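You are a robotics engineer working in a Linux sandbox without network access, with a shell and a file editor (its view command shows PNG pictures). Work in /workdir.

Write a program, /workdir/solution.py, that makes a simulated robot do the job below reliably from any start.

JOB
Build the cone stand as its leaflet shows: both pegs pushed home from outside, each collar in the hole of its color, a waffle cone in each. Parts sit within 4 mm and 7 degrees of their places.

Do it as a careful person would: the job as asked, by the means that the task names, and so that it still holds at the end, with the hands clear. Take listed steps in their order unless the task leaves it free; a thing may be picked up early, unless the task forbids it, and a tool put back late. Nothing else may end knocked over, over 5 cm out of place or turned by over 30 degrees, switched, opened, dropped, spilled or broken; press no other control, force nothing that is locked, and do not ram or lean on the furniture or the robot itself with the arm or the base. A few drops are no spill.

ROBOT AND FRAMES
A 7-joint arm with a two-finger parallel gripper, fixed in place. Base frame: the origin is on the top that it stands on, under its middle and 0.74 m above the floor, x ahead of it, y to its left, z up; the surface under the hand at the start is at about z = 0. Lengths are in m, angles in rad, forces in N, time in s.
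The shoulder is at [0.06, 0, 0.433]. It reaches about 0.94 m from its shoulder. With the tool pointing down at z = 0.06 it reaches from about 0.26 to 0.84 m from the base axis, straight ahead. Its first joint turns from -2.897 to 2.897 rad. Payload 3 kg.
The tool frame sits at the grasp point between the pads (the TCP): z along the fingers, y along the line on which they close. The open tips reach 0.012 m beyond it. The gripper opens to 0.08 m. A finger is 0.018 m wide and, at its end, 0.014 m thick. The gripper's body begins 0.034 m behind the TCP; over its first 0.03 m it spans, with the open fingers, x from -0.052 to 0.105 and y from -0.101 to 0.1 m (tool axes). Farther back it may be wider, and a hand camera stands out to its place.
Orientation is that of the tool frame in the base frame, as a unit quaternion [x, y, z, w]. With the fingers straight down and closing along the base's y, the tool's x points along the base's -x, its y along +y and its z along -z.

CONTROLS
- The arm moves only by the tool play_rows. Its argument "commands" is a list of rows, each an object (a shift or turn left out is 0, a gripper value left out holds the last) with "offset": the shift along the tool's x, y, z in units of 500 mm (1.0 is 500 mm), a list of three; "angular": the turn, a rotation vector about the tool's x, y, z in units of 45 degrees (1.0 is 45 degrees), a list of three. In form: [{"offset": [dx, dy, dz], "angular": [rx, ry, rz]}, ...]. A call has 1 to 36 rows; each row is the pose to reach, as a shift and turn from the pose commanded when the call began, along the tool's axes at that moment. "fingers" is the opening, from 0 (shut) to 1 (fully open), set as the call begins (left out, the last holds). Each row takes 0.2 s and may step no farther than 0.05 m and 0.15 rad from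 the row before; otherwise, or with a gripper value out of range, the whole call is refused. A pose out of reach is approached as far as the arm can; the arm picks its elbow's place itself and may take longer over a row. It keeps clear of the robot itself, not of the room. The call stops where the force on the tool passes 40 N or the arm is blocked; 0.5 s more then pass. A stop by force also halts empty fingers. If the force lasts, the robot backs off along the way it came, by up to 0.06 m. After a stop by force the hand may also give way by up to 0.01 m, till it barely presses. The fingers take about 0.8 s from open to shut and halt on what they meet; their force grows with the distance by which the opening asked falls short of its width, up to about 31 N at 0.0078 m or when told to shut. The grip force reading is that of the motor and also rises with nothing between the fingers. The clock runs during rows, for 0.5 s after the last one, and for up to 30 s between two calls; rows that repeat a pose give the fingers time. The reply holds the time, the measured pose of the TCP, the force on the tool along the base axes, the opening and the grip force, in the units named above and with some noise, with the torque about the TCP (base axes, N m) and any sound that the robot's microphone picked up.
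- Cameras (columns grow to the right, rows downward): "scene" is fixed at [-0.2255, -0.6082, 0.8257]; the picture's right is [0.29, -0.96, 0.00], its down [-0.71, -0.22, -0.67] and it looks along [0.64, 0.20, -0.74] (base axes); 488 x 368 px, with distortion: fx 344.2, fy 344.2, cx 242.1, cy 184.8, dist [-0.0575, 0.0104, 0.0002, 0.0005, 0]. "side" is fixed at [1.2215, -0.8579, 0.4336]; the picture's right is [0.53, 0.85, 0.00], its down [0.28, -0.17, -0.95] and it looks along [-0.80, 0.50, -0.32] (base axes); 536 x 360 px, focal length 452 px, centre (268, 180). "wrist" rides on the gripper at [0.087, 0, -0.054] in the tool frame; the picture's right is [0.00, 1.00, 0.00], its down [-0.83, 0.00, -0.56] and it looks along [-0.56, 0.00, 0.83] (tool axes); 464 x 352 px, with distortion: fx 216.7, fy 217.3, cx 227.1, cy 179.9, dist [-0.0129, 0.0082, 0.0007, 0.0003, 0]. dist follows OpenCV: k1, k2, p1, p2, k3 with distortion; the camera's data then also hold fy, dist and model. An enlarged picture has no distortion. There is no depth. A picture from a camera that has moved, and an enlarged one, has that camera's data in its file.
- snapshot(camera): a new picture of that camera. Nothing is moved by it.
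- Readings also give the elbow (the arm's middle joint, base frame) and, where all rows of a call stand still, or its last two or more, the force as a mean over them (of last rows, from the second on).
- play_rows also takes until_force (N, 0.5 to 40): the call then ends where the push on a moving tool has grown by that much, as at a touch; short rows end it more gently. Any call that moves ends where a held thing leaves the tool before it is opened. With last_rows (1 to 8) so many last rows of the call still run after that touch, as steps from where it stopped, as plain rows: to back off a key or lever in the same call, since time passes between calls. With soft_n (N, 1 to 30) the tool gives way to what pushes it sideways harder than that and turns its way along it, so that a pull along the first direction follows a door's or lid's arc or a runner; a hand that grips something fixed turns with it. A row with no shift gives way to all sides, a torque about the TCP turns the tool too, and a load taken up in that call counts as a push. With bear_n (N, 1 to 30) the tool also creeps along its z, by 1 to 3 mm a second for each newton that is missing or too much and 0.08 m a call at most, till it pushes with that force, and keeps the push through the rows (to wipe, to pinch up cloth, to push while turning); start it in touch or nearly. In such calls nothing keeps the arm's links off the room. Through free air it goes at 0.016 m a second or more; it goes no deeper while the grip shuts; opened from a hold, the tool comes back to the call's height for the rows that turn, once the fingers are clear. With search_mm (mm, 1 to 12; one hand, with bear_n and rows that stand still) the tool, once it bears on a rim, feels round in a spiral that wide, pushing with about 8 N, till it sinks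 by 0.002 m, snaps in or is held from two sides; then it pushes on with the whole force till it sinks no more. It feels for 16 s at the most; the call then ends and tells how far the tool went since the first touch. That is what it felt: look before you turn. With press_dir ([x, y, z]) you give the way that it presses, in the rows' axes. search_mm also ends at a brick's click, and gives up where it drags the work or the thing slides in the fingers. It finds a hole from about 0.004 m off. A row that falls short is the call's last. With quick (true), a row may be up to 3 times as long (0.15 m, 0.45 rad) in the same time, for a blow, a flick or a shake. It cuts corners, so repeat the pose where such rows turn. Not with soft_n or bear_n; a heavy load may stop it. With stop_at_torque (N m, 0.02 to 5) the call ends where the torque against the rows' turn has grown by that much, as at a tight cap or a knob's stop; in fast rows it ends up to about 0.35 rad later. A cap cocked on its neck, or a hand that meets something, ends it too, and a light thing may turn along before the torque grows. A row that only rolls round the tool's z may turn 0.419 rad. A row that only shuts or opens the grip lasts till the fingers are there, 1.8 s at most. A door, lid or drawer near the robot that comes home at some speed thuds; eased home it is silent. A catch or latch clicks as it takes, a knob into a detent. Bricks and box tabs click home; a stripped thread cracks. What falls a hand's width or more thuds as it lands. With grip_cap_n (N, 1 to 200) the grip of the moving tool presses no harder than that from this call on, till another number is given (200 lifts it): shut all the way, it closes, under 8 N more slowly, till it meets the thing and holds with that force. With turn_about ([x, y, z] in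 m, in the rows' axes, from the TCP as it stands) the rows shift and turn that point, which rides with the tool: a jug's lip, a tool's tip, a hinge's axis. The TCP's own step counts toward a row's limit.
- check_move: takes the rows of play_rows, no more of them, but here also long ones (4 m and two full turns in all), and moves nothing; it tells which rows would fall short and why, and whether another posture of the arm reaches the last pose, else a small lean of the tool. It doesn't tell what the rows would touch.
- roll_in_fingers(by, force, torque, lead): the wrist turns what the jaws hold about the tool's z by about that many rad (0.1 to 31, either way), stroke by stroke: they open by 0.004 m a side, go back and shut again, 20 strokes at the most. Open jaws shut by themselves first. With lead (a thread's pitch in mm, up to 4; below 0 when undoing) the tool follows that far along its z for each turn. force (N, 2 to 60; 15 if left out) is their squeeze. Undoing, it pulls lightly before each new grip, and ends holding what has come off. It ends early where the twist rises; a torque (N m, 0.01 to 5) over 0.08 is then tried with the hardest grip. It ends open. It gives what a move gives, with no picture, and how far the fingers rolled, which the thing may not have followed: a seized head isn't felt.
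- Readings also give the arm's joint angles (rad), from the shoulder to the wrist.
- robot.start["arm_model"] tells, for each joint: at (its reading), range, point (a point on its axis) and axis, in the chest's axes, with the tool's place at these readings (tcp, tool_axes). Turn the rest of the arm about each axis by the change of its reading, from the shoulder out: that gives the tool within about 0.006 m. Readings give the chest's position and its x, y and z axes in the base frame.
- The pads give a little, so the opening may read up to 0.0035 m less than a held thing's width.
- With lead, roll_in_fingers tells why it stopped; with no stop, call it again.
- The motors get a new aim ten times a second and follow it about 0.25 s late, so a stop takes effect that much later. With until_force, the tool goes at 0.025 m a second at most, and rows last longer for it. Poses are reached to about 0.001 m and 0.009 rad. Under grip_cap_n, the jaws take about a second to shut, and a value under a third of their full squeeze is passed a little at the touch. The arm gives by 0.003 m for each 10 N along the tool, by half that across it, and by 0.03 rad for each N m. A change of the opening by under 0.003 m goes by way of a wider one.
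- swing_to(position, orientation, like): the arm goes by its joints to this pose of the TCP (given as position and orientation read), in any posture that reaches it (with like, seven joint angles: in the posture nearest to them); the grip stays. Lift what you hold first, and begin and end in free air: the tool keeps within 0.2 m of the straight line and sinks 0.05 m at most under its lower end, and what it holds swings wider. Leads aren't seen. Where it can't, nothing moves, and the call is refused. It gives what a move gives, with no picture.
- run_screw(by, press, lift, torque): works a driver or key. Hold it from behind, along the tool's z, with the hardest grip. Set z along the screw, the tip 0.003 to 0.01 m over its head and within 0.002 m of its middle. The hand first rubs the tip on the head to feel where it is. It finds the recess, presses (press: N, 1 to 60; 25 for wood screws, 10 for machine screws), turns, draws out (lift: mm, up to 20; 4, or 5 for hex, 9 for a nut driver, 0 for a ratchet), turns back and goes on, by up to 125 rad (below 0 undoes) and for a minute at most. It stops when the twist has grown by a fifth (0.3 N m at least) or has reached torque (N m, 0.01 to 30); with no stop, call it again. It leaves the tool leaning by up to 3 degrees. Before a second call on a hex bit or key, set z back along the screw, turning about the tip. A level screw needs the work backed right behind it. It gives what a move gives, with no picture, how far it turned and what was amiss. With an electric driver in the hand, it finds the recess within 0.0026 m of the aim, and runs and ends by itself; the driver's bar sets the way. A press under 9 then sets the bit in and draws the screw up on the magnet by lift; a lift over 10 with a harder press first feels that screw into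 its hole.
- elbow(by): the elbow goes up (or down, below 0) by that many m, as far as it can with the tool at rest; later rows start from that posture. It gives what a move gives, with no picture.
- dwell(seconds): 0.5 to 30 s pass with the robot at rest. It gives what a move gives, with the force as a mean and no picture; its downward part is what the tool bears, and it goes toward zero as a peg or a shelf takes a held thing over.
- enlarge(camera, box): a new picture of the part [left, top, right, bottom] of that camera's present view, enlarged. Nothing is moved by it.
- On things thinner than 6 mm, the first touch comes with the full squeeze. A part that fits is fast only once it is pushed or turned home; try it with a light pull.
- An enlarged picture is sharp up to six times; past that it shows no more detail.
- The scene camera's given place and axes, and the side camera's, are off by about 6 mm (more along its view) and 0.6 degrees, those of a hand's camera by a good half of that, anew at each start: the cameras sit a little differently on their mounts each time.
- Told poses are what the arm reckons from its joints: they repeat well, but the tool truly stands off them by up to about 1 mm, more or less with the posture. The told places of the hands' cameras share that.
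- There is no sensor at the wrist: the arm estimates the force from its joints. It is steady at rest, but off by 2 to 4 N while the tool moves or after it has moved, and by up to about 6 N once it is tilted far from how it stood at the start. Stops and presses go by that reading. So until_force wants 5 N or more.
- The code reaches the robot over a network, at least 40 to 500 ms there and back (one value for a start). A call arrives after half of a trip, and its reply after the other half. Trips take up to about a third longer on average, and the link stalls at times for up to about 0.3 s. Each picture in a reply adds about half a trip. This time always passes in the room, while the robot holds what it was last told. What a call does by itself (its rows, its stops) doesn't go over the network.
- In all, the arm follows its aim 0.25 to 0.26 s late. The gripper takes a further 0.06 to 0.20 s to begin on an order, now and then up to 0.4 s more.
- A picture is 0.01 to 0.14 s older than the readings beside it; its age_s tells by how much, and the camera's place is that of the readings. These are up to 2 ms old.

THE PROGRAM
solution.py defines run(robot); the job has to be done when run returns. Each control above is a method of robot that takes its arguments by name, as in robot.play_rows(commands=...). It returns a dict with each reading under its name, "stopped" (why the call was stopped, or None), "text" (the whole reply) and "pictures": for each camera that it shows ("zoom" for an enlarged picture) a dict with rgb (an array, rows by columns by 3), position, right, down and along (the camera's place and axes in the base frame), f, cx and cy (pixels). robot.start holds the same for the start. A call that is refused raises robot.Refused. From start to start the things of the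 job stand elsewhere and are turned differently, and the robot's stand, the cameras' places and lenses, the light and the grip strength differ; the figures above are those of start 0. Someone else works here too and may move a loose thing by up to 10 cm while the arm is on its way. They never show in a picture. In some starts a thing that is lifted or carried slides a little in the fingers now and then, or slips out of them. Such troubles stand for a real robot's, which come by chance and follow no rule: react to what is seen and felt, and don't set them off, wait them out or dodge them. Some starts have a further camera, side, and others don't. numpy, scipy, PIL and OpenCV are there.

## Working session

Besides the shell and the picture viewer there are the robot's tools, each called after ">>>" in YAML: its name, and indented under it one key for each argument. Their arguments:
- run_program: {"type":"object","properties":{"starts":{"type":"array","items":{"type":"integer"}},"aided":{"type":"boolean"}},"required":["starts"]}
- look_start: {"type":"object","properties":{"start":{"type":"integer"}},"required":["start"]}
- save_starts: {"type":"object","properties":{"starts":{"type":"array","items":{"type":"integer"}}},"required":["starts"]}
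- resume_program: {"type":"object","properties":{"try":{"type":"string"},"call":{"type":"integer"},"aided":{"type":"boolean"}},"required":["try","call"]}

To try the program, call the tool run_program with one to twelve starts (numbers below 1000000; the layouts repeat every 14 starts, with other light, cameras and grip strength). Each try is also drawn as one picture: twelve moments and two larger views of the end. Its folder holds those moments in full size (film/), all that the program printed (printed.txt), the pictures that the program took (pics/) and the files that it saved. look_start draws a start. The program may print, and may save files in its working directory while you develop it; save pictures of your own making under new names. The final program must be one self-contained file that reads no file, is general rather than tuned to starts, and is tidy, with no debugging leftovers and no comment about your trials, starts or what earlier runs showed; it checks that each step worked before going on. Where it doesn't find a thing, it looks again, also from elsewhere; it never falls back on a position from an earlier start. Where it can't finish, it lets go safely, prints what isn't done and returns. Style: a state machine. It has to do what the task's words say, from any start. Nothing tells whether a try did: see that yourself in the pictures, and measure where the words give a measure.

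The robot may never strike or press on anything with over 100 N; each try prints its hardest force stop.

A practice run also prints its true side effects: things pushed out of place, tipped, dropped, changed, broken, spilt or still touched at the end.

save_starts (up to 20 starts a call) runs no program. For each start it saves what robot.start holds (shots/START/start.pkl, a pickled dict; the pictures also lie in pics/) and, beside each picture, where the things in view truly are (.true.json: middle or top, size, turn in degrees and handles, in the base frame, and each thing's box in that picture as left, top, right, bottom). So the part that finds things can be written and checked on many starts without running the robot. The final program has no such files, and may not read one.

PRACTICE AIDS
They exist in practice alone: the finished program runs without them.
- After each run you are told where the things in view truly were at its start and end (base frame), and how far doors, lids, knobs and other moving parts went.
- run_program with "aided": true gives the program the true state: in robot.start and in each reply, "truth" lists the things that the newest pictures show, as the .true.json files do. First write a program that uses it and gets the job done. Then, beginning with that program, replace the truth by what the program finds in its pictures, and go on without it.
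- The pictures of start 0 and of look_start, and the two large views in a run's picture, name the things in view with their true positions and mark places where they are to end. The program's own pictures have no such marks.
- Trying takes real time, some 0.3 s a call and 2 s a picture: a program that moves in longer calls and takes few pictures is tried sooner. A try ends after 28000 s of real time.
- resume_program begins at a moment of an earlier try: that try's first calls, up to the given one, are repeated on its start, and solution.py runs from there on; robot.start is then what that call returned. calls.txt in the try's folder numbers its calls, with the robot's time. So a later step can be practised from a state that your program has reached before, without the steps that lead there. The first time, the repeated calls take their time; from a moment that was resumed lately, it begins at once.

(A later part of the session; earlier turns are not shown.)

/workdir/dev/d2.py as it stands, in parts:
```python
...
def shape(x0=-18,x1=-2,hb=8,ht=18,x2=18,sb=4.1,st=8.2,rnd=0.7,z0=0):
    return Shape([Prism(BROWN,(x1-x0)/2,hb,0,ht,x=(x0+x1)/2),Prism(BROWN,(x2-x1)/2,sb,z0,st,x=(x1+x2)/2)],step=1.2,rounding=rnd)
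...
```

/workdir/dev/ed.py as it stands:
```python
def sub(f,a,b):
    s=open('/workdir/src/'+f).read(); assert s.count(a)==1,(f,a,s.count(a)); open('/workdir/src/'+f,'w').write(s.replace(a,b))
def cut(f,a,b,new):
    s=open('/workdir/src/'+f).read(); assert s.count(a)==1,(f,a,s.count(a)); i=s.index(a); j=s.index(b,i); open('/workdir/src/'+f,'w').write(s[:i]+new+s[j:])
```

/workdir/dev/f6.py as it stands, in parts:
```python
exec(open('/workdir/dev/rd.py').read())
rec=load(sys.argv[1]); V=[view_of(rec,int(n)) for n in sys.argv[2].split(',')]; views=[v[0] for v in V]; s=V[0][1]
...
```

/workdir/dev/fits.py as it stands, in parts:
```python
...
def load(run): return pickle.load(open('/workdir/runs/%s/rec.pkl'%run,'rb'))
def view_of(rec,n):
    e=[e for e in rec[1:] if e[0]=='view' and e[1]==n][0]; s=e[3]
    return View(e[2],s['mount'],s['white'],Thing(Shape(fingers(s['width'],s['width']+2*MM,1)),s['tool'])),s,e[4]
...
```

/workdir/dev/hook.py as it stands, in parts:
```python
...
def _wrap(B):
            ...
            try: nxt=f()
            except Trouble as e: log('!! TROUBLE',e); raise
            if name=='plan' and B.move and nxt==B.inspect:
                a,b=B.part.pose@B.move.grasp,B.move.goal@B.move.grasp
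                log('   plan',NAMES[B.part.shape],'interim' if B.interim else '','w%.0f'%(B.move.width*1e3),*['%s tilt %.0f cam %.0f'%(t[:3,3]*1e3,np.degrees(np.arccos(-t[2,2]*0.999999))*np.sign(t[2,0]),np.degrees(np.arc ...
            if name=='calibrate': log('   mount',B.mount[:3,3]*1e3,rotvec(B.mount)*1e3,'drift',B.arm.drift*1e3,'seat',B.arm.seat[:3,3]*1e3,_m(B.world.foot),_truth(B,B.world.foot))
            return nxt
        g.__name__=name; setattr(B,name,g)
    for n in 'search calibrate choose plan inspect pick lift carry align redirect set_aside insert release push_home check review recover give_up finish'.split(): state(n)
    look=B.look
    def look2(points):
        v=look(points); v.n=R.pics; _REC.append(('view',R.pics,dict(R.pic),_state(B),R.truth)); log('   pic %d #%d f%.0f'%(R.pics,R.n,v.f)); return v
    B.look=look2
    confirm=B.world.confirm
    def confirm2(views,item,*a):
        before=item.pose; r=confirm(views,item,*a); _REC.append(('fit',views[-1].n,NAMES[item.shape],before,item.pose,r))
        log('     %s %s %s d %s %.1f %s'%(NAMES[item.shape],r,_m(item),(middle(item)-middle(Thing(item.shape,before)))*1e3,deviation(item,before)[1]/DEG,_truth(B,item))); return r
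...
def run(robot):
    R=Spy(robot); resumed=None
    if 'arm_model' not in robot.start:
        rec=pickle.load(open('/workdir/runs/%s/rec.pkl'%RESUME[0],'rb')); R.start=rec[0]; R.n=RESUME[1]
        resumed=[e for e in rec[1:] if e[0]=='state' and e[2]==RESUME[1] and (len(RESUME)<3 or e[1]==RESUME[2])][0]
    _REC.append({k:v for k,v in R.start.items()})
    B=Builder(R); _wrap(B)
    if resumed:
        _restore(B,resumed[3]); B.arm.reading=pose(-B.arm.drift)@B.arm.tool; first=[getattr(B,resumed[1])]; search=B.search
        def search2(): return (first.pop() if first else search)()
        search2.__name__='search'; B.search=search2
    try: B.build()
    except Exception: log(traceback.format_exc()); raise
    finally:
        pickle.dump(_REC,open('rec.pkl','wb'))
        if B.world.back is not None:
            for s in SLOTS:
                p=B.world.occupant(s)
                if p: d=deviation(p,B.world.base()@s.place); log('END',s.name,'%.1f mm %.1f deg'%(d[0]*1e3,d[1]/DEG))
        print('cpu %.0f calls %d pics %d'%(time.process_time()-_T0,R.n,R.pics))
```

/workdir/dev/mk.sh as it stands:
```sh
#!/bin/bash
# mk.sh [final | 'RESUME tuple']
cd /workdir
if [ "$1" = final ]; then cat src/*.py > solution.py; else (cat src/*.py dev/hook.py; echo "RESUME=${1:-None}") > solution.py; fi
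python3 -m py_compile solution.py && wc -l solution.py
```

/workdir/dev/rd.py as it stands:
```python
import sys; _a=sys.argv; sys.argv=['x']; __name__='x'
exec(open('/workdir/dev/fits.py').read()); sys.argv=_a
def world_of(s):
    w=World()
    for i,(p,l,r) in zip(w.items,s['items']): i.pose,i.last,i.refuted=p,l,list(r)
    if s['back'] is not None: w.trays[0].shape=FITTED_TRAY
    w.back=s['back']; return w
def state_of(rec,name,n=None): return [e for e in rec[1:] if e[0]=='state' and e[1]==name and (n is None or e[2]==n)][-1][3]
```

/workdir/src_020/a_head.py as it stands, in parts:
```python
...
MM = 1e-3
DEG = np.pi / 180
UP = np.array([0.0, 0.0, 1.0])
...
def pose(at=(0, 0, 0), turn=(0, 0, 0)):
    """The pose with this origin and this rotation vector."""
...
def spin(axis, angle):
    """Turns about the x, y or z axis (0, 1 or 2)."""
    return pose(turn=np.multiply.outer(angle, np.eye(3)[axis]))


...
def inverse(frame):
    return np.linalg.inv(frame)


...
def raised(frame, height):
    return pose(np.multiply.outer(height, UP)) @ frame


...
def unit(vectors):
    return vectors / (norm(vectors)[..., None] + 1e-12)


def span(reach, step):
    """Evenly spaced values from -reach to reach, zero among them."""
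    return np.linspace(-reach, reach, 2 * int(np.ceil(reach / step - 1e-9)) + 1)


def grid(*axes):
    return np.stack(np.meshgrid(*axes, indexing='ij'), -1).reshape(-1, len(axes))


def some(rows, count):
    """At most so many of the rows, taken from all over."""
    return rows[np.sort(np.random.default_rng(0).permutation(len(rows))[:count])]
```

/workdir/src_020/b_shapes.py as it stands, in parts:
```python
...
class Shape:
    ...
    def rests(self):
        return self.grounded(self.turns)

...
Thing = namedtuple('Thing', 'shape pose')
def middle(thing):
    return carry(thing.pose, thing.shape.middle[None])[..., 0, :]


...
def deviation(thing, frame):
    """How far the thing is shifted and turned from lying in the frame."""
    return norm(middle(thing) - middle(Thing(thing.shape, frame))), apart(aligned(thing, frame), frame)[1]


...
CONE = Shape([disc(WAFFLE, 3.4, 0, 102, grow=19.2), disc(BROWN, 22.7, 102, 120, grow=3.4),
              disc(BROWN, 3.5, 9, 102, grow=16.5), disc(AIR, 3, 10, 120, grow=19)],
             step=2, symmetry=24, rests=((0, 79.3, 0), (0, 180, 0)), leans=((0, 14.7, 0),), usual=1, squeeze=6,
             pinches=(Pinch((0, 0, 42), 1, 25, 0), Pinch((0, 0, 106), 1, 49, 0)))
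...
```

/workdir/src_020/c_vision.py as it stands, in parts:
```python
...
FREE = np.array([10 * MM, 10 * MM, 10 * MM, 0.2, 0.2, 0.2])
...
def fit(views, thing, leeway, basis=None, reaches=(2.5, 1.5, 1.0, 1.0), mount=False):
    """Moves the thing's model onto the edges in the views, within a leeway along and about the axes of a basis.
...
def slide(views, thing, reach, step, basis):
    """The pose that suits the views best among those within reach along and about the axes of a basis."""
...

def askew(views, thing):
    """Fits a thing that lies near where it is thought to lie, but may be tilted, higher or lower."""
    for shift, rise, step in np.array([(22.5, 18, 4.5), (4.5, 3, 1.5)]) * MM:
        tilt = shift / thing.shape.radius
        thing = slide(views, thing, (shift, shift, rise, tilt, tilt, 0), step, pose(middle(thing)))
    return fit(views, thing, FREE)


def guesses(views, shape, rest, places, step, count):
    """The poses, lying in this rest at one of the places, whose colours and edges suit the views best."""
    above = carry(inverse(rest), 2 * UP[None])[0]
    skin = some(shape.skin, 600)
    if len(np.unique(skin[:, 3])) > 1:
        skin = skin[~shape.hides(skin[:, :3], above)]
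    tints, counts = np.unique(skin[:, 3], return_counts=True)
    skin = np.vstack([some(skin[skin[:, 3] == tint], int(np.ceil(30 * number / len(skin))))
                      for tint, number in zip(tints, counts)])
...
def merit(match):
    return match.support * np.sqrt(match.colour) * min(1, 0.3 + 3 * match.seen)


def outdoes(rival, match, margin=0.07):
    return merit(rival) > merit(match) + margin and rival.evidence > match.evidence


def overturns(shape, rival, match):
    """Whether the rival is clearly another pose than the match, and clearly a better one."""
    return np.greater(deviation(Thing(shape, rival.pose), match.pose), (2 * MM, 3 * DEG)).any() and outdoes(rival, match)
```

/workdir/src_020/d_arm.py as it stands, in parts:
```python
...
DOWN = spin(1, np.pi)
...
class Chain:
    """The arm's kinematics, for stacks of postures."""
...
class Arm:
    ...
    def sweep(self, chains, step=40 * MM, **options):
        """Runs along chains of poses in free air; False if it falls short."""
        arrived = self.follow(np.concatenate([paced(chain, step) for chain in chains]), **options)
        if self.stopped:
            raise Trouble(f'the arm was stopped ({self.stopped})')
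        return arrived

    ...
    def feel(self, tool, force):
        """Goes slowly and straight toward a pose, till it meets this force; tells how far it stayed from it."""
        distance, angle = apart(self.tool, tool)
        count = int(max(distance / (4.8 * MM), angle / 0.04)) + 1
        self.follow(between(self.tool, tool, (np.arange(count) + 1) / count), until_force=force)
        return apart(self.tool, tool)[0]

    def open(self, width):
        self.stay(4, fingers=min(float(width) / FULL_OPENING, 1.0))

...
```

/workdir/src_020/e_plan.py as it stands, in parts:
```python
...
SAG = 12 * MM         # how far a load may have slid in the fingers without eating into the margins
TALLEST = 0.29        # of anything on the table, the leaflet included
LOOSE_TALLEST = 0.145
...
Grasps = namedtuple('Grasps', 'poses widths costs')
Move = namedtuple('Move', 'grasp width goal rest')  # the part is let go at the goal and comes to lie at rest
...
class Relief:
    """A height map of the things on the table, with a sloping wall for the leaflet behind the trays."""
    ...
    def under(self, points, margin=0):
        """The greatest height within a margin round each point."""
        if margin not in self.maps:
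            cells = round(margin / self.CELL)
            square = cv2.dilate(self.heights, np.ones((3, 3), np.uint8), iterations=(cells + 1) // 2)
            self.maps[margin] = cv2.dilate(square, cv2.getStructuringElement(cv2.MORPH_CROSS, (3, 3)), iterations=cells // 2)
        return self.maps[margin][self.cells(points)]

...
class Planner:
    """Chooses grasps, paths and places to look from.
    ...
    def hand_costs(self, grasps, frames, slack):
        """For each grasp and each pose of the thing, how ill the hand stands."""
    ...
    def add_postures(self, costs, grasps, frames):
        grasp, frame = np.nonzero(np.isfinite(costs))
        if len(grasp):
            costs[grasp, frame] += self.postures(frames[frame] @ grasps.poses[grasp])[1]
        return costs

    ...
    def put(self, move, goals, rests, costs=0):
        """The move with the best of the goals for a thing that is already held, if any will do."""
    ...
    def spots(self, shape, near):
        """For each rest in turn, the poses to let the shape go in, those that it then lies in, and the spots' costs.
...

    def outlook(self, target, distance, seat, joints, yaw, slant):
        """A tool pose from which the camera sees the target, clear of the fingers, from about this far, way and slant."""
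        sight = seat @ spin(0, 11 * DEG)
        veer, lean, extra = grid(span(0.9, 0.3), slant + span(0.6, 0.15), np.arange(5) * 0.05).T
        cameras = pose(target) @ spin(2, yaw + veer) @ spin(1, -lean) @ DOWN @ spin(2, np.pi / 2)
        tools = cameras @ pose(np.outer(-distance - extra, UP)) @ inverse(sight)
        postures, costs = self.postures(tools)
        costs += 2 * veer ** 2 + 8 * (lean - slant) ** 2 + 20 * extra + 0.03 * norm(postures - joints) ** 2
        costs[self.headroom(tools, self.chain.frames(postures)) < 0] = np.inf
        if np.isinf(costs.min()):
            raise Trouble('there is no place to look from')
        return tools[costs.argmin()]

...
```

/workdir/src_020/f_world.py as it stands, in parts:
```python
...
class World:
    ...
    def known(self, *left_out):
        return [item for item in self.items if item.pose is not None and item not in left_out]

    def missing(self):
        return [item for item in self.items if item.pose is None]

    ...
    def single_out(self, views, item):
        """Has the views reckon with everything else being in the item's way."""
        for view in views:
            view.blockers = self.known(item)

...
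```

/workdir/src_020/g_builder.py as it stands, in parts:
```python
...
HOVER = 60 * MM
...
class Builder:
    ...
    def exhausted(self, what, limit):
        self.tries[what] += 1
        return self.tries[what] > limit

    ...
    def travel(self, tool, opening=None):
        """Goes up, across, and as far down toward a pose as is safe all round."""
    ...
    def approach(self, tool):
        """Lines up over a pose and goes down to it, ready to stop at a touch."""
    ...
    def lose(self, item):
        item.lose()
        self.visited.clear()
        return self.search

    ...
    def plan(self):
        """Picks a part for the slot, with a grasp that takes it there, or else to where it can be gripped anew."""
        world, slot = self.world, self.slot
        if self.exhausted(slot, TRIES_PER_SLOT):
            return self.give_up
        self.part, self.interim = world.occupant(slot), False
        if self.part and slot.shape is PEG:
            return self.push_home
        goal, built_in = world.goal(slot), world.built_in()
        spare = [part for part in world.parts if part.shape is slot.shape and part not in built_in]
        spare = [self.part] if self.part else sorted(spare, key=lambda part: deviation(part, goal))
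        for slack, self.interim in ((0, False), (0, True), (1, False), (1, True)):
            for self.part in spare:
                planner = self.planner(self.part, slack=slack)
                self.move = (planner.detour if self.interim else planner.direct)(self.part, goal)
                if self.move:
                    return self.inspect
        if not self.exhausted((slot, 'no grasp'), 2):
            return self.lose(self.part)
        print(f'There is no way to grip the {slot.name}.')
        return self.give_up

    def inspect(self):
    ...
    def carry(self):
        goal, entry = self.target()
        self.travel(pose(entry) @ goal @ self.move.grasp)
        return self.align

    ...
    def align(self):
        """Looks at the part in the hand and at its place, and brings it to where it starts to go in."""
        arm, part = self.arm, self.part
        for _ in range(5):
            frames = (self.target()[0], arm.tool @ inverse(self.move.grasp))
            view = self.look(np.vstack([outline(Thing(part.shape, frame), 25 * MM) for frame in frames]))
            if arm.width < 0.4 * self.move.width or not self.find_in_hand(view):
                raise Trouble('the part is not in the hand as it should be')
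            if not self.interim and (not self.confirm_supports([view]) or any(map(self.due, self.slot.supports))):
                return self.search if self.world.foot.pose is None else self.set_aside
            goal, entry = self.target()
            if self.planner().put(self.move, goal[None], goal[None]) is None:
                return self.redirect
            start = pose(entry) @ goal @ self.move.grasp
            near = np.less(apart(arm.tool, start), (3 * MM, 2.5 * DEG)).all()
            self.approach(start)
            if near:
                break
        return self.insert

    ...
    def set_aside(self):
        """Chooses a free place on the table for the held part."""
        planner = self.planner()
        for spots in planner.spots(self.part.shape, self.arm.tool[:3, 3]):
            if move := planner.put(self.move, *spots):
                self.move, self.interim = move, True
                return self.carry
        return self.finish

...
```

```bash
cd /workdir && awk '/== recover #371/{p=1} /== choose #4[4-9]/{if(p) exit} p' runs/024_start31/dev.txt | grep -v "^   #" | cut -c1-150 | grep -v "tray " | head -90
```

```text
== recover #371 cpu192 cone in the pink collar (interim)
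== search #373 cpu192 cone in the pink collar (interim)
     TRUTH waffle cone [ 621. -334.   61.] yaw -46.0 tilt 45
   pic 120 #376 f242
   pic 121 #378 f252
     hint cone [ 650.7 -336.2   70. ] ERR [30.4 -1.1  8.4] yaw 54.4 tilt 180.0/45
     missing ['cone']
   pic 122 #380 f279
   pic 123 #382 f352
     hint cone [ 646.1 -339.1   78.6] ERR [25.7 -3.9 17. ] yaw 57.8 tilt 175.7/45
     missing ['cone']
   pic 124 #386 f304
   pic 125 #388 f300
     hint cone [ 638.3 -346.8   75. ] ERR [ 18.  -11.6  13.5] yaw 54.0 tilt 161.7/45
     missing ['cone']
== search #388 cpu226 cone in the pink collar (interim)
   pic 126 #391 f245
   pic 127 #393 f253
     hint cone [ 647.5 -327.8   53. ] ERR [27.2  7.3 -8.6] yaw 47.1 tilt 179.1/45
     missing ['cone']
== search #393 cpu231 cone in the pink collar (interim)
   pic 128 #396 f244
   pic 129 #398 f251
     missing ['cone']
== search #398 cpu236 cone in the pink collar (interim)
   pic 130 #400 f217
   pic 131 #402 f242
     missing ['cone']
== search #402 cpu241 cone in the pink collar (interim)
   pic 132 #405 f265
   pic 133 #407 f236
     missing ['cone']
== search #407 cpu246 cone in the pink collar (interim)
   pic 134 #410 f247
   pic 135 #413 f237
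     missing ['cone']
== search #413 cpu251 cone in the pink collar (interim)
   pic 136 #416 f250
   pic 137 #418 f250
     missing ['cone']
   pic 138 #420 f277
   pic 139 #422 f349
     missing ['cone']
== search #422 cpu265 cone in the pink collar (interim)
   pic 140 #424 f250
   pic 141 #426 f249
     hint cone [ 650.3 -334.4   60. ] ERR [30.   0.7 -1.6] yaw 41.8 tilt 180.0/45
     missing ['cone']
   pic 142 #428 f305
   pic 143 #430 f300
     hint cone [ 637.8 -345.9   72.4] ERR [ 17.5 -10.8  10.8] yaw 43.7 tilt 161.0/45
     missing ['cone']
== search #430 cpu277 cone in the pink collar (interim)
   pic 144 #433 f250
   pic 145 #435 f249
     missing ['cone']
== search #435 cpu283 cone in the pink collar (interim)
   pic 146 #437 f240
   pic 147 #439 f258
     hint cone [ 659.6 -335.4   70. ] ERR [39.3 -0.3  8.5] yaw 42.8 tilt 180.0/45
     missing ['cone']
== search #439 cpu289 cone in the pink collar (interim)
   pic 148 #442 f268
   pic 149 #444 f258
     hint cone [ 766.6 -465.3   70. ] ERR [-32.7  -1.2  -0.6] yaw -1.7 tilt 180.0/0
     missing ['cone']
   pic 150 #447 f312
   pic 151 #449 f270
     missing ['cone']
== search #449 cpu303 cone in the pink collar (interim)
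   pic 152 #451 f227
   pic 153 #453 f258
     missing ['cone']
== search #453 cpu311 cone in the pink collar (interim)
   pic 154 #457 f266
   pic 155 #460 f256
     hint cone [ 645.9 -338.8   80. ] ERR [25.6 -3.6 18.4] yaw 48.4 tilt 176.0/45
     missing ['cone']
   pic 156 #463 f349
   pic 157 #465 f278
     missing ['cone']
   pic 158 #467 f301
   pic 159 #470 f308
     found cone [ 635.4 -345.8   76.2] sup 0.35 col 0.77 seen 0.83 ERR [ 15.  -10.7  14.6] yaw 50.1 tilt 160.7/45
     missing []
== search #470 cpu338 cone in the pink collar (interim)
```

```bash
cd /workdir && awk '/== plan #557/{p=1} p' runs/024_start31/dev.txt | grep -v "^   #" | cut -c1-150 | grep -v "tray \|^END" | head -120
```

```text
== plan #557 cpu371 cone in the blue collar
   plan cone interim w25 [ 630.3 -351.4   94.1] tilt -61 cam -81 [ 121.7 -358.9   44.7] tilt 41 cam 180
== inspect #557 cpu379 cone in the blue collar (interim)
   pic 186 #560 f216
     foot None sup 0.00 col 0.00 seen 0.00 d [0. 0. 0.] 0.0 ERR [-1.1 -0.8 -0.6] yaw -0.3 tilt 0.1/0
     cone None sup 0.35 col 0.77 seen 0.83 d [0. 0. 0.] 0.0 ERR [ 15.  -10.7  14.6] yaw 50.1 tilt 160.7/45
== pick #560 cpu380 cone in the blue collar (interim)
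   pic 187 #562 f216
     foot None sup 0.00 col 0.00 seen 0.00 d [0. 0. 0.] 0.0 ERR [-1.1 -0.8 -0.6] yaw -0.3 tilt 0.1/0
     cone False sup 0.00 col 0.00 seen 0.09 d [0. 0. 0.] 0.0 ERR [ 15.  -10.7  14.6] yaw 50.1 tilt 160.7/45
== search #562 cpu380 cone in the blue collar (interim)
   pic 188 #565 f243
   pic 189 #567 f253
     hint cone [ 648.4 -329.1   51.7] ERR [28.1  6.  -9.8] yaw 47.6 tilt 178.2/45
     missing ['cone']
   pic 190 #569 f272
   pic 191 #571 f320
     found cone [ 620.1 -337.3   62.2] sup 0.86 col 0.82 seen 0.81 ERR [-0.2 -2.2  0.6] yaw 50.7 tilt 136.1/45
     missing []
== search #571 cpu397 cone in the blue collar (interim)
== choose #571 cpu397 cone in the blue collar (interim)
== plan #571 cpu397 cone in the blue collar (interim)
== search #571 cpu413 cone in the blue collar (interim)
   pic 192 #575 f242
   pic 193 #577 f251
     hint cone [ 646.2 -329.9   56.1] ERR [25.9  5.2 -5.5] yaw 46.3 tilt 175.3/45
     missing ['cone']
   pic 194 #579 f296
   pic 195 #582 f276
     found cone [ 620.  -336.5   60.9] sup 0.94 col 0.77 seen 0.80 ERR [-0.3 -1.3 -0.7] yaw 49.5 tilt 135.6/45
     missing []
== search #582 cpu431 cone in the blue collar (interim)
== choose #582 cpu431 cone in the blue collar (interim)
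== plan #582 cpu431 cone in the blue collar (interim)
== search #582 cpu445 cone in the blue collar (interim)
   pic 196 #585 f245
   pic 197 #587 f253
     hint cone [ 644.8 -341.8   77.2] ERR [24.5 -6.7 15.7] yaw 48.6 tilt 172.0/45
     missing ['cone']
   pic 198 #589 f298
   pic 199 #592 f273
     missing ['cone']
   pic 200 #594 f312
   pic 201 #596 f311
     missing ['cone']
== search #596 cpu468 cone in the blue collar (interim)
   pic 202 #599 f243
   pic 203 #601 f251
     hint cone [ 626.2 -342.3   38.3] ERR [  5.9  -7.2 -23.3] yaw 51.0 tilt 79.3/45
     hint cone [ 647.1 -331.2   60. ] ERR [26.8  3.9 -1.6] yaw 51.6 tilt 180.0/45
     missing ['cone']
   pic 204 #603 f361
   pic 205 #606 f394
     missing ['cone']
   pic 206 #608 f303
   pic 207 #610 f301
     hint cone [ 638.2 -345.6   71. ] ERR [ 17.9 -10.4   9.5] yaw 53.1 tilt 161.0/45
     missing ['cone']
== search #610 cpu489 cone in the blue collar (interim)
   pic 208 #613 f245
   pic 209 #615 f253
     missing ['cone']
== search #615 cpu495 cone in the blue collar (interim)
   pic 210 #618 f218
   pic 211 #620 f242
     missing ['cone']
== search #620 cpu500 cone in the blue collar (interim)
   pic 212 #623 f265
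   pic 213 #625 f235
     missing ['cone']
== search #625 cpu505 cone in the blue collar (interim)
   pic 214 #628 f250
   pic 215 #631 f235
     missing ['cone']
== search #631 cpu511 cone in the blue collar (interim)
   pic 216 #634 f250
   pic 217 #636 f249
     hint cone [ 658.4 -342.6   82.9] ERR [38.1 -7.5 21.3] yaw 52.4 tilt 175.2/45
     missing ['cone']
   pic 218 #638 f298
   pic 219 #640 f274
     found cone [ 620.1 -336.4   61.1] sup 0.93 col 0.80 seen 0.81 ERR [-0.2 -1.3 -0.5] yaw 50.4 tilt 135.6/45
     missing []
== search #640 cpu526 cone in the blue collar (interim)
== choose #640 cpu526 cone in the blue collar (interim)
== plan #640 cpu526 cone in the blue collar (interim)
   plan cone interim w49 [ 656.7 -336.    35.5] tilt -31 cam 1 [ 148.5 -387.9   46.7] tilt 11 cam -140
== inspect #640 cpu529 cone in the blue collar (interim)
   pic 220 #642 f216
     foot True sup 0.78 col 0.75 seen 0.21 d [ 0.1  0.3 -0. ] 0.3 ERR [-1.  -0.4 -0.6] yaw -0.6 tilt 0.1/0
     cone True sup 0.84 col 0.68 seen 0.70 d [-0.  -0.  -0.1] 0.3 ERR [-0.2 -1.3 -0.6] yaw 50.0 tilt 135.6/45
== pick #642 cpu530 cone in the blue collar (interim)
   pic 221 #644 f216
     foot None sup 0.78 col 0.75 seen 0.21 d [0. 0. 0.] 0.0 ERR [-1.  -0.4 -0.6] yaw -0.6 tilt 0.1/0
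     cone True sup 0.79 col 0.72 seen 0.90 d [0.1 0.1 0.3] 0.2 ERR [-0.1 -1.2 -0.3] yaw 49.7 tilt 135.5/45
   pic 222 #645 f305
     cone True sup 0.85 col 0.74 seen 0.91 d [0.1 0.1 0.3] 0.1 ERR [-0.  -1.2 -0. ] yaw 49.6 tilt 135.5/45
== lift #647 cpu531 cone in the blue collar (interim)
== carry #648 cpu531 cone in the blue collar (interim)
!! TROUBLE the arm was stopped (stopped in row 6: the held thing left the tool; the commanded pose is now the measured one)
== recover #649 cpu531 cone in the blue collar (interim)
== search #651 cpu531 cone in the blue collar (interim)
     TRUTH waffle cone [ 508. -371.   14.] yaw -81.0 tilt 101
   pic 223 #655 f244
   pic 224 #657 f251
     found cone [ 506.6 -373.2   14.4] sup 0.90 col 0.60 seen 0.69 ERR [-0.7 -1.1 -0.2] yaw -82.4 tilt 79.3/101
     missing []
== search #657 cpu536 cone in the blue collar (interim)
== choose #657 cpu536 cone in the blue collar (interim)
== plan #657 cpu536 cone in the blue collar (interim)
== give_up #657 cpu545 cone in the blue collar (interim)
== finish #657 cpu545 cone in the blue collar (interim)
```

```bash
cd /workdir && cat dev/lib.py | head -40; cat src/a_head.py; cat > /tmp/g4.py <<'E'
exec(open('/workdir/dev/rd.py').read())
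rec=load('024_start29'); s=state_of(rec,'set_aside'); w=world_of(s); part=w.items[s['part']]; move=Move(*s['move'])
pl=Planner(Chain(rec[0]),Relief(w.known(part),w.back),Thing(part.shape,inverse(move.grasp)),0,0)
for sp in pl.spots(part.shape,s['tool'][:3,3]):
    print(sp[0].shape,sp[0][:,0,0,:3,3]*1e3,pl.put(move,*sp))
print(w.back)
E
python3 /tmp/g4.py
```

```text
import pickle,glob,time,sys,os,json
sys.path.insert(0,'/workdir/dev')
from mont import mont
for _f in sorted(glob.glob('/workdir/src/*.py')): exec(compile(open(_f).read(),_f,'exec'))
np.set_printoptions(suppress=True,linewidth=200,precision=2)
NAMES={FOOT:'foot',DISH:'dish',UPRIGHT:'upright',PEG:'peg',RACK:'rack',CONE:'cone',PART_TRAY:'ptray',FITTED_TRAY:'ftray',CONE_TRAY:'ctray',**{COLLARS[t]:COLOUR_NAMES[t] for t in RINGS}}
def L8(s): return pickle.load(open(f'/workdir/runs/008_start{s}/log.pkl','rb'))
def truth_things(s):
    T=json.load(open(f'/workdir/shots/{s%14}/pics/000_scene.true.json'))['things']
    for cam in ('side','wrist'):
        f=f'/workdir/shots/{s%14}/pics/000_{cam}.true.json'
        if os.path.exists(f):
            for t in json.load(open(f))['things']:
                if not any(t['centre']==u['centre'] for u in T): T.append(t)
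    out=[]; col=[PINK,BLUE,PURPLE,BLACK]
    for t in sorted(T,key=lambda t:(t['name'],t['centre'][1],t['centre'][0])):
        sh={'slate foot':FOOT,'drip dish':DISH,'upright':UPRIGHT,'locking peg':PEG,'cone rack':RACK,'waffle cone':CONE}.get(t['name'])
        if t['name']=='cone collar': sh=COLLARS[col.pop(0)]
        out.append(Thing(sh,pose(t['centre'][:2]+[t['foot_top_z'][0]],[0,0,t['yaw']*DEG])@sh.rests[sh.usual]))
    return out
def draw(view,things,scale=1,label=None,gain=1):
    im=cv2.resize((np.clip(view.rgb[...,::-1]*gain,0,1)*255).astype(np.uint8),None,fx=scale,fy=scale,interpolation=cv2.INTER_CUBIC)
    for th in things:
        tr=view.trace(th,1.0*MM); off,w,_,px=view.misfit(th.pose,tr); ok=tr[3]&(np.abs(off)<np.maximum(0.6*MM,1.2*px))
        for u,o in zip((view.project(w)[0]+0.5)*scale-0.5,ok):
            cv2.circle(im,(int(u[0]*16),int(u[1]*16)),11,(0,255,255) if o else (255,0,255),-1,cv2.LINE_AA,4)
    if label: cv2.putText(im,str(label),(3,14),0,0.5,(0,255,255),1)
    return im
NOMINAL=from_axes([0.087,0,-0.054],[0,1,0],[-0.8265,0,-0.563],[-0.563,0,0.8265])
"""Builds the cone stand as its leaflet shows.

The parts are found with the wrist camera by fitting their models to the pictures.  Grasps and paths are
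planned on a height map of everything that was found.  A state machine (Builder) takes the parts in the
leaflet's order, and looks at each one before it is gripped, in the hand, and again in its place.
Lengths are in m and angles in rad, except in the part models, which are in mm.
"""
from collections import Counter, namedtuple
from copy import copy
from functools import cached_property, lru_cache

import cv2
import numpy as np
from scipy.spatial.transform import Rotation

MM = 1e-3
DEG = np.pi / 180
UP = np.array([0.0, 0.0, 1.0])


class Trouble(Exception):
    """A step did not go as planned."""


# ---------------------------------------------------------------- poses (4 x 4, singly or in stacks)

def pose(at=(0, 0, 0), turn=(0, 0, 0)):
    """The pose with this origin and this rotation vector."""
    at, turn = np.broadcast_arrays(np.asarray(at, float), np.asarray(turn, float))
    result = np.zeros(at.shape[:-1] + (4, 4))
    result[..., :3, :3] = Rotation.from_rotvec(turn.reshape(-1, 3).copy()).as_matrix().reshape(at.shape + (3,))
    result[..., :3, 3] = at
    result[..., 3, 3] = 1
    return result


def spin(axis, angle):
    """Turns about the x, y or z axis (0, 1 or 2)."""
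    return pose(turn=np.multiply.outer(angle, np.eye(3)[axis]))


def from_axes(at, x, y, z):
    result = pose(at)
    result[:3, :3] = Rotation.from_matrix(np.column_stack([x, y, z])).as_matrix()
    return result


def inverse(frame):
    return np.linalg.inv(frame)


def rotvec(frame):
    return Rotation.from_matrix(frame[..., :3, :3]).as_rotvec()


def carry(frame, points):
    """Points given in the frame (or in each of a stack of frames), in the frame's parent."""
    return np.c_[points, np.ones(len(points))] @ frame[..., :3, :].swapaxes(-1, -2)


def apart(first, second):
    """The distance and the angle between two poses."""
    step = inverse(first) @ second
    return norm(step[..., :3, 3]), norm(rotvec(step))


def between(first, second, shares):
    """Poses on the straight way from the first to the second."""
    step = inverse(first) @ second
    return first @ pose(shares[:, None] * step[..., :3, 3], shares[:, None] * rotvec(step))


def paced(chain, step, turn=0.14):
    """Poses along a chain of poses, at most a step and a turn apart, that start and end gently."""
    chain = np.array(chain)
    distances, angles = apart(chain[:-1], chain[1:])
    efforts = np.r_[0, np.cumsum(np.maximum(distances / step, angles / turn) + 1e-9)]
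    ramp = np.arange(np.ceil(efforts[-1]) + 2 if efforts[-1] > 0.1 else 1) + 1
    shares = np.cumsum(np.minimum(np.minimum(ramp, ramp[::-1]), 3))
    marks = np.interp(shares / shares[-1] * efforts[-1], efforts, np.arange(len(chain)))
    links = np.minimum(marks.astype(int), len(chain) - 2)
    return between(chain[links], chain[links + 1], marks - links)


def raised(frame, height):
    return pose(np.multiply.outer(height, UP)) @ frame


def heading(frame):
    return np.arctan2(frame[..., 1, 0] - frame[..., 0, 1], frame[..., 0, 0] + frame[..., 1, 1])


def norm(vectors):
    return np.linalg.norm(vectors, axis=-1)


def unit(vectors):
    return vectors / (norm(vectors)[..., None] + 1e-12)


def span(reach, step):
    """Evenly spaced values from -reach to reach, zero among them."""
    return np.linspace(-reach, reach, 2 * int(np.ceil(reach / step - 1e-9)) + 1)


def grid(*axes):
    return np.stack(np.meshgrid(*axes, indexing='ij'), -1).reshape(-1, len(axes))


def some(rows, count):
    """At most so many of the rows, taken from all over."""
    return rows[np.sort(np.random.default_rng(0).permutation(len(rows))[:count])]


(5, 1, 1, 4, 4) [[ 410.29 -404.96    2.  ]
 [ 410.26 -444.96    2.  ]
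 [ 410.29 -404.96    2.  ]
 [ 410.26 -444.96    2.  ]
 [ 410.28 -424.96    2.  ]] None
[[ 1.    0.    0.    0.39]
 [-0.    1.    0.   -0.16]
 [ 0.    0.    1.   -0.  ]
 [ 0.    0.    0.    1.  ]]
```

```bash
cd /workdir && cat dev/ed.py dev/f4.py; cat > /tmp/e1.py <<'E'
exec(open('/workdir/dev/ed.py').read())
cut('c_vision','def askew(','def guesses(','''def askew(views, thing):
    """Fits a thing that lies near where it is thought to lie, but may be tilted, higher or lower."""
    def tip(start, shift, rise, step):
        tilt = shift / start.shape.radius
        return slide(views, start, (shift, shift, rise, tilt, tilt, 0), step, pose(middle(start)))

    for _ in range(4):
        before, thing = thing, tip(thing, 22.5 * MM, 18 * MM, 4.5 * MM)
        if deviation(thing, before.pose)[1] * thing.shape.radius < 12 * MM:
            break
    return fit(views, tip(thing, 4.5 * MM, 3 * MM, 1.5 * MM), FREE)


''')
cut('c_vision','def overturns(',None,'''def overturns(shape, rival, match):
    """Whether the rival is clearly better than the match; one that is hardly another pose has to be much better."""
    other = np.greater(deviation(Thing(shape, rival.pose), match.pose), (2 * MM, 3 * DEG)).any()
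    return outdoes(rival, match, 0.07 if other else 0.14)


''')
E

```

```text
def sub(f,a,b):
    s=open('/workdir/src/'+f).read(); assert s.count(a)==1,(f,a,s.count(a)); open('/workdir/src/'+f,'w').write(s.replace(a,b))
def cut(f,a,b,new):
    s=open('/workdir/src/'+f).read(); assert s.count(a)==1,(f,a,s.count(a)); i=s.index(a); j=s.index(b,i); open('/workdir/src/'+f,'w').write(s[:i]+new+s[j:])
exec(open('/workdir/dev/rd.py').read())
def show(tag,m,shape,s): print('  ',tag,(middle(Thing(shape,m.pose))-s['drift'])*1e3,'tilt %.0f'%np.degrees(np.arccos(np.clip(m.pose[2,2],-1,1))),'sup %.2f col %.2f seen %.2f ev %.2f'%m[1:],'merit %.2f'%merit(m))
for run,pics,idx in (('019_start24',(121,122),(9,10)),('019_start24',(133,134),(9,10)),('019_start13',(163,164),(14,))):
    rec=load(run); V=[view_of(rec,n) for n in pics]; views=[v[0] for v in V]; s=V[0][1]; w=world_of(s)
    for k in idx:
        sl=SLOTS[k]; item=w.occupant(sl) or [i for i in w.missing() if i.shape is sl.shape][0]
        w.single_out(views,item); th=Thing(sl.shape,w.base()@sl.place); t0=time.time()
        m=askew(views,Thing(th.shape,raised(th.pose,4.5*MM)),22.5*MM,9*MM); show('%s %s %s %.0fs'%(run,pics,sl.name,time.time()-t0),m,sl.shape,s)
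```

```bash
cd /workdir && python3 - <<'E'
s=open('/tmp/e1.py').read().replace("'c_vision'","'c_vision.py'")
s=s[:s.index("cut('c_vision.py','def overturns(")]+'''
sub('c_vision.py',"""    \\"\\"\\"Whether the rival is clearly another pose than the match, and clearly a better one.\\"\\"\\"
    return np.greater(deviation(Thing(shape, rival.pose), match.pose), (2 * MM, 3 * DEG)).any() and outdoes(rival, match)
""","""    \\"\\"\\"Whether the rival is clearly better than the match; one that is hardly another pose has to be much better.\\"\\"\\"
    other = np.greater(deviation(Thing(shape, rival.pose), match.pose), (2 * MM, 3 * DEG)).any()
    return outdoes(rival, match, 0.07 if other else 0.16)
""")
'''
exec(s)
E
cat > /tmp/g5.py <<'E'
exec(open('/workdir/dev/rd.py').read())
def show(tag,m,shape,s): print('  ',tag,(middle(Thing(shape,m.pose))-s['drift'])*1e3,'tilt %.0f'%np.degrees(np.arccos(np.clip(m.pose[2,2],-1,1))),'sup %.2f col %.2f seen %.2f ev %.2f'%m[1:],'merit %.2f'%merit(m))
rec=load('024_start31')
for pics,at in (((122,123),(650.7,-336.2,70)),((124,125),(646,-339,78)),((142,143),(650,-334,60)),((198,199),(644.8,-341.8,77)),((156,157),(645.9,-338.8,80)),((206,207),(647,-331,60))):
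    V=[view_of(rec,n) for n in pics]; views=[v[0] for v in V]; s=V[0][1]; w=world_of(s); item=w.missing()[0]; w.single_out(views,item)
    th=Thing(CONE,pose(np.array(at)*MM-(0,0,0.06))@CONE.rests[1]); t0=time.time()
    m=askew(views,th); show('%s %.0fs'%(pics,time.time()-t0),m,CONE,s)
E
python3 /tmp/g5.py
```

```text
   (122, 123) 18s [ 621.23 -335.12   61.9 ] tilt 136 sup 0.92 col 0.73 seen 0.82 ev 0.91 merit 0.79
   (124, 125) 19s [ 620.83 -335.62   61.13] tilt 136 sup 0.94 col 0.75 seen 0.81 ev 0.94 merit 0.82
   (142, 143) 17s [ 620.97 -335.29   60.95] tilt 136 sup 0.95 col 0.77 seen 0.81 ev 0.94 merit 0.84
   (198, 199) 15s [ 620.78 -335.07   59.69] tilt 135 sup 0.94 col 0.74 seen 0.82 ev 0.93 merit 0.81
   (156, 157) 17s [ 621.34 -335.64   62.12] tilt 137 sup 0.92 col 0.77 seen 0.83 ev 0.91 merit 0.81
   (206, 207) 17s [ 620.7  -335.11   60.52] tilt 135 sup 0.94 col 0.78 seen 0.81 ev 0.93 merit 0.83
```

```bash
cd /workdir && cat > /tmp/e2.py <<'E'
exec(open('/workdir/dev/ed.py').read())
sub('e_plan.py','''    def outlook(self''','''    def shove(self, thing, whole):
        """The poses between which the shut fingers push the thing toward the open, if there are any.

        The relief leaves the thing out, that of the planner whole does not.
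        """
        points = carry(thing.pose, thing.shape.points)
        ways = spin(2, np.arange(16) * np.pi / 8)[:, :3, 0]
        places = points + np.multiply.outer(np.linspace(0, SHOVE, 5), ways)[:, :, None]
        blocked = (places[..., 2] + 3 * MM < self.relief.under(places)).mean(2)
        crowded = sum(self.relief.under(places[-1], margin).mean(1) for margin in (0.02, 0.05, 0.09))
        ahead = -carry(inverse(self.relief.back), places[-1].mean(1))[:, 1]
        demerits = 5 * blocked[1:].mean(0) + 3 * crowded + 10 * np.maximum(ahead - 0.26, 0)
        yaw, tilt = grid(np.arange(24) * 15 * DEG, span(40 * DEG, 20 * DEG)).T
        hands = spin(2, yaw) @ spin(1, tilt) @ DOWN @ pose(-8 * MM * UP)
        for way in ways[np.argsort(demerits)[:9]]:
            starts = (pose(some(points, 80) - RUN_UP * way)[:, None] @ hands).reshape(-1, 4, 4)
            frames = pose(np.linspace(0, RUN_UP + SHOVE, 5)[:, None] * way)
            off = starts[:, :3, 3] - middle(thing)
            costs = 3 * np.abs(off @ np.cross(UP, way)) / thing.shape.radius + 30 * off[:, 2]
            for planner, stops in ((whole, frames[:1]), (self, frames[1:])):
                starts, costs = starts[np.isfinite(costs)], costs[np.isfinite(costs)]
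                pushes = Grasps(starts, np.zeros(len(starts)), costs)
                costs = costs + planner.add_postures(planner.hand_costs(pushes, stops, 0.5), pushes, stops).mean(1)
            if np.isfinite(costs).any():
                return frames[[0, -1]] @ starts[costs.argmin()]
        return None

    def outlook(self''')
sub('e_plan.py','''TALLEST = 0.29 ''','''RUN_UP, SHOVE = 30 * MM, 50 * MM  # how far from a thing a push starts, and how far it takes it
TALLEST = 0.29 ''')
sub('g_builder.py','''        if not self.exhausted((slot, 'no grasp'), 2):
            return self.lose(self.part)
        print(f'There is no way to grip the {slot.name}.')
        return self.give_up
''','''        self.part, self.interim = spare[0], False
        if not self.exhausted((slot, 'no grasp'), 6):
            return self.lose(self.part) if self.part in built_in else self.shove
        print(f'There is no way to grip the {slot.name}.')
        return self.give_up

    def shove(self):
        """Pushes a part that is hemmed in toward the open, and has it sought anew."""
        arm, part = self.arm, self.part
        push = self.planner(part).shove(part, self.planner())
        if push is not None:
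            start, end = push
            self.travel(start, 0.0)
            self.approach(start)
            short = arm.feel(end, 6)
            way = unit((end - start)[:3, 3])
            part.pose = pose(max(SHOVE - short, 0) * way) @ part.pose
            back = pose(-8 * MM * way) @ arm.tool
            arm.sweep([(arm.tool, back), (back, raised(back, HOVER))], 15 * MM)
        return self.lose(part)
''')
sub('g_builder.py','''        """Chooses a free place on the table for the held part."""
        planner = self.planner()
        for spots in planner.spots(self.part.shape, self.arm.tool[:3, 3]):
            if move := planner.put(self.move, *spots):
                self.move, self.interim = move, True
                return self.carry
''','''        """Chooses a free place on the table for the held part; if the fingers stand out, it is let go a bit higher."""
        planner = self.planner()
        for height in (0, 7 * MM):
            for releases, rests, costs in planner.spots(self.part.shape, self.arm.tool[:3, 3]):
                if move := planner.put(self.move, raised(releases, height), rests, costs):
                    self.move, self.interim = move, True
                    return self.carry
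''')
E
python3 /tmp/e2.py; sed -i 's/choose plan inspect/choose plan shove inspect/' dev/hook.py; cat > /tmp/g6.py <<'E'
exec(open('/workdir/dev/rd.py').read())
rec=load('024_start31'); s=state_of(rec,'give_up'); w=world_of(s); part=w.items[s['part']]; ch=Chain(rec[0])
pl=Planner(ch,Relief(w.known(part),w.back),None,0,0); wh=Planner(ch,Relief(w.known(),w.back),None,0,0)
t0=time.time(); r=pl.shove(part,wh); print(time.time()-t0); print(middle(part)*1e3,part.pose[:3,2]); print(r[:,:3,3]*1e3); print(r[0])
rec=load('024_start29'); s=state_of(rec,'set_aside'); w=world_of(s); part=w.items[s['part']]; move=Move(*s['move'])
pl=Planner(Chain(rec[0]),Relief(w.known(part),w.back),Thing(part.shape,inverse(move.grasp)),0,0)
for a,b,c in pl.spots(part.shape,s['tool'][:3,3]): print(pl.put(move,raised(a,7*MM),b,c))
E
python3 /tmp/g6.py
```

```text
0.3166167736053467
[ 506.58 -373.23   14.38] [-0.94 -0.28  0.19]
[[ 459.52 -363.39   50.77]
 [ 490.14 -437.3    50.77]]
[[-0.   -1.    0.    0.46]
 [-0.77  0.    0.64 -0.36]
 [-0.64  0.   -0.77  0.05]
 [ 0.    0.    0.    1.  ]]
Move(grasp=array([[ 0.01,  1.  , -0.  ,  0.  ],
       [ 1.  , -0.01, -0.  , -0.  ],
       [-0.  , -0.  , -1.  ,  0.01],
       [ 0.  ,  0.  ,  0.  ,  1.  ]]), width=np.float64(0.019), goal=array([[ 1.  ,  0.  ,  0.  ,  0.41],
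       [ 0.  ,  1.  ,  0.  , -0.4 ],
       [ 0.  ,  0.  ,  1.  ,  0.01],
       [ 0.  ,  0.  ,  0.  ,  1.  ]]), rest=array([[ 1.  ,  0.  ,  0.  ,  0.41],
       [ 0.  ,  1.  ,  0.  , -0.4 ],
       [ 0.  ,  0.  ,  1.  ,  0.  ],
       [ 0.  ,  0.  ,  0.  ,  1.  ]]))
```

```bash
cd /workdir && dev/mk.sh "('024_start31',657,'plan')"
```

```text
2069 solution.py
```

>>> resume_program:
  try: "024_start31"
  call: 657
  aided: true

```text
start 31: the program crashed; ended at 1851 s after 0 calls; force stops 0; side effects: none; picture: runs/025_start31/film.png
truly, at the start (base frame, m): slate foot middle [0.461, -0.31, 0.012], turned 6.0 degrees; drip dish middle [0.093, -0.315, 0.021], turned 2.0 degrees; upright middle [0.051, -0.226, 0.076], turned 2.0 degrees; locking peg middle [0.059, -0.476, 0.019], turned 2.0 degrees; drip dish middle [0.095, -0.4, 0.021], turned 2.0 degrees; upright middle [0.106, -0.225, 0.076], turned 2.0 degrees; locking peg middle [0.125, -0.474, 0.019], turned -178.0 degrees; cone rack middle [0.218, -0.332, 0.022], turned 92.0 degrees; cone collar middle [0.706, -0.462, 0.019], turned 0.0 degrees; waffle cone middle [0.8, -0.463, 0.07], turned 0.0 degrees; cone collar middle [0.706, -0.378, 0.019], turned 0.0 degrees; waffle cone middle [0.8, -0.379, 0.07], turned 0.0 degrees; cone collar middle [0.707, -0.294, 0.019], turned 0.0 degrees; waffle cone middle [0.801, -0.295, 0.07], turned 0.0 degrees; cone collar middle [0.708, -0.21, 0.019], turned 0.0 degrees; waffle cone middle [0.802, -0.211, 0.07], turned 0.0 degrees
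truly, at the end (base frame, m): slate foot middle [0.461, -0.31, 0.012], turned 6.0 degrees; drip dish middle [0.399, -0.316, 0.027], turned 6.0 degrees; upright middle [0.6, -0.295, 0.071], turned 6.0 degrees; locking peg middle [0.606, -0.295, 0.123], turned -178.0 degrees; drip dish middle [0.522, -0.304, 0.027], turned -174.0 degrees; upright middle [0.322, -0.324, 0.071], turned 6.0 degrees; locking peg middle [0.316, -0.325, 0.123], turned 10.0 degrees; cone rack middle [0.461, -0.309, 0.11], turned 6.0 degrees; cone collar middle [0.432, -0.313, 0.115], turned -16.0 degrees; waffle cone middle [0.493, -0.306, 0.103], turned 117.0 degrees; cone collar middle [0.554, -0.3, 0.115], turned -17.0 degrees; waffle cone middle [0.508, -0.371, 0.014], turned -81.0 degrees; cone collar middle [0.369, -0.318, 0.115], turned -37.0 degrees; waffle cone middle [0.369, -0.318, 0.103], turned 119.0 degrees; cone collar middle [0.493, -0.306, 0.115], turned 122.0 degrees; waffle cone middle [0.432, -0.313, 0.103], turned -166.0 degrees
Traceback (most recent call last):
  File "solution.py", line 2055, in run
    B=Builder(R); _wrap(B)
  File "solution.py", line 1486, in __init__
    self.arm, self.world = Arm(robot), World()
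                           ~~~^^^^^^^
  File "solution.py", line 847, in __init__
    self.lens = robot.start['pictures']['wrist']
                ~~~~~~~~~~~~~~~~~~~~~~~^^^^^^^^^
KeyError: 'wrist'
```

```bash
cd /workdir && sed -i "s/    if 'arm_model' not in robot.start:/    if RESUME:/" dev/hook.py && grep -n "if RESUME" dev/hook.py && grep -c "def shove" src/*.py && dev/mk.sh "('024_start31',657,'plan')"
```

```text
102:    if RESUME:
src/a_head.py:0
src/b_shapes.py:0
src/c_vision.py:0
src/d_arm.py:0
src/e_plan.py:1
src/f_world.py:0
src/g_builder.py:1
2069 solution.py
```

>>> resume_program:
  try: "024_start31"
  call: 657
  aided: true

```text
start 31: the program ran to its end; ended at 2208 s after 94 calls; force stops 0; side effects: none; picture: runs/026_start31/film.png
truly, at the start (base frame, m): slate foot middle [0.461, -0.31, 0.012], turned 6.0 degrees; drip dish middle [0.093, -0.315, 0.021], turned 2.0 degrees; upright middle [0.051, -0.226, 0.076], turned 2.0 degrees; locking peg middle [0.059, -0.476, 0.019], turned 2.0 degrees; drip dish middle [0.095, -0.4, 0.021], turned 2.0 degrees; upright middle [0.106, -0.225, 0.076], turned 2.0 degrees; locking peg middle [0.125, -0.474, 0.019], turned -178.0 degrees; cone rack middle [0.218, -0.332, 0.022], turned 92.0 degrees; cone collar middle [0.706, -0.462, 0.019], turned 0.0 degrees; waffle cone middle [0.8, -0.463, 0.07], turned 0.0 degrees; cone collar middle [0.706, -0.378, 0.019], turned 0.0 degrees; waffle cone middle [0.8, -0.379, 0.07], turned 0.0 degrees; cone collar middle [0.707, -0.294, 0.019], turned 0.0 degrees; waffle cone middle [0.801, -0.295, 0.07], turned 0.0 degrees; cone collar middle [0.708, -0.21, 0.019], turned 0.0 degrees; waffle cone middle [0.802, -0.211, 0.07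], turned 0.0 degrees
truly, at the end (base frame, m): slate foot middle [0.461, -0.31, 0.012], turned 6.0 degrees; drip dish middle [0.399, -0.316, 0.027], turned 6.0 degrees; upright middle [0.6, -0.296, 0.071], turned 6.0 degrees; locking peg middle [0.603, -0.295, 0.123], turned -174.0 degrees; drip dish middle [0.522, -0.304, 0.027], turned -174.0 degrees; upright middle [0.321, -0.324, 0.071], turned 6.0 degrees; locking peg middle [0.318, -0.325, 0.123], turned 6.0 degrees; cone rack middle [0.461, -0.31, 0.11], turned 6.0 degrees; cone collar middle [0.431, -0.312, 0.115], turned -16.0 degrees; waffle cone middle [0.493, -0.306, 0.103], turned 145.0 degrees; cone collar middle [0.554, -0.3, 0.115], turned -15.0 degrees; waffle cone middle [0.554, -0.3, 0.103], turned 139.0 degrees; cone collar middle [0.369, -0.319, 0.115], turned -39.0 degrees; waffle cone middle [0.369, -0.319, 0.103], turned 117.0 degrees; cone collar middle [0.493, -0.306, 0.115], turned 141.0 degrees; waffle cone middle [0.431, -0.312, 0.103], turned -167.0 degrees
The cone stand is built.
cpu 105 calls 751 pics 27
```

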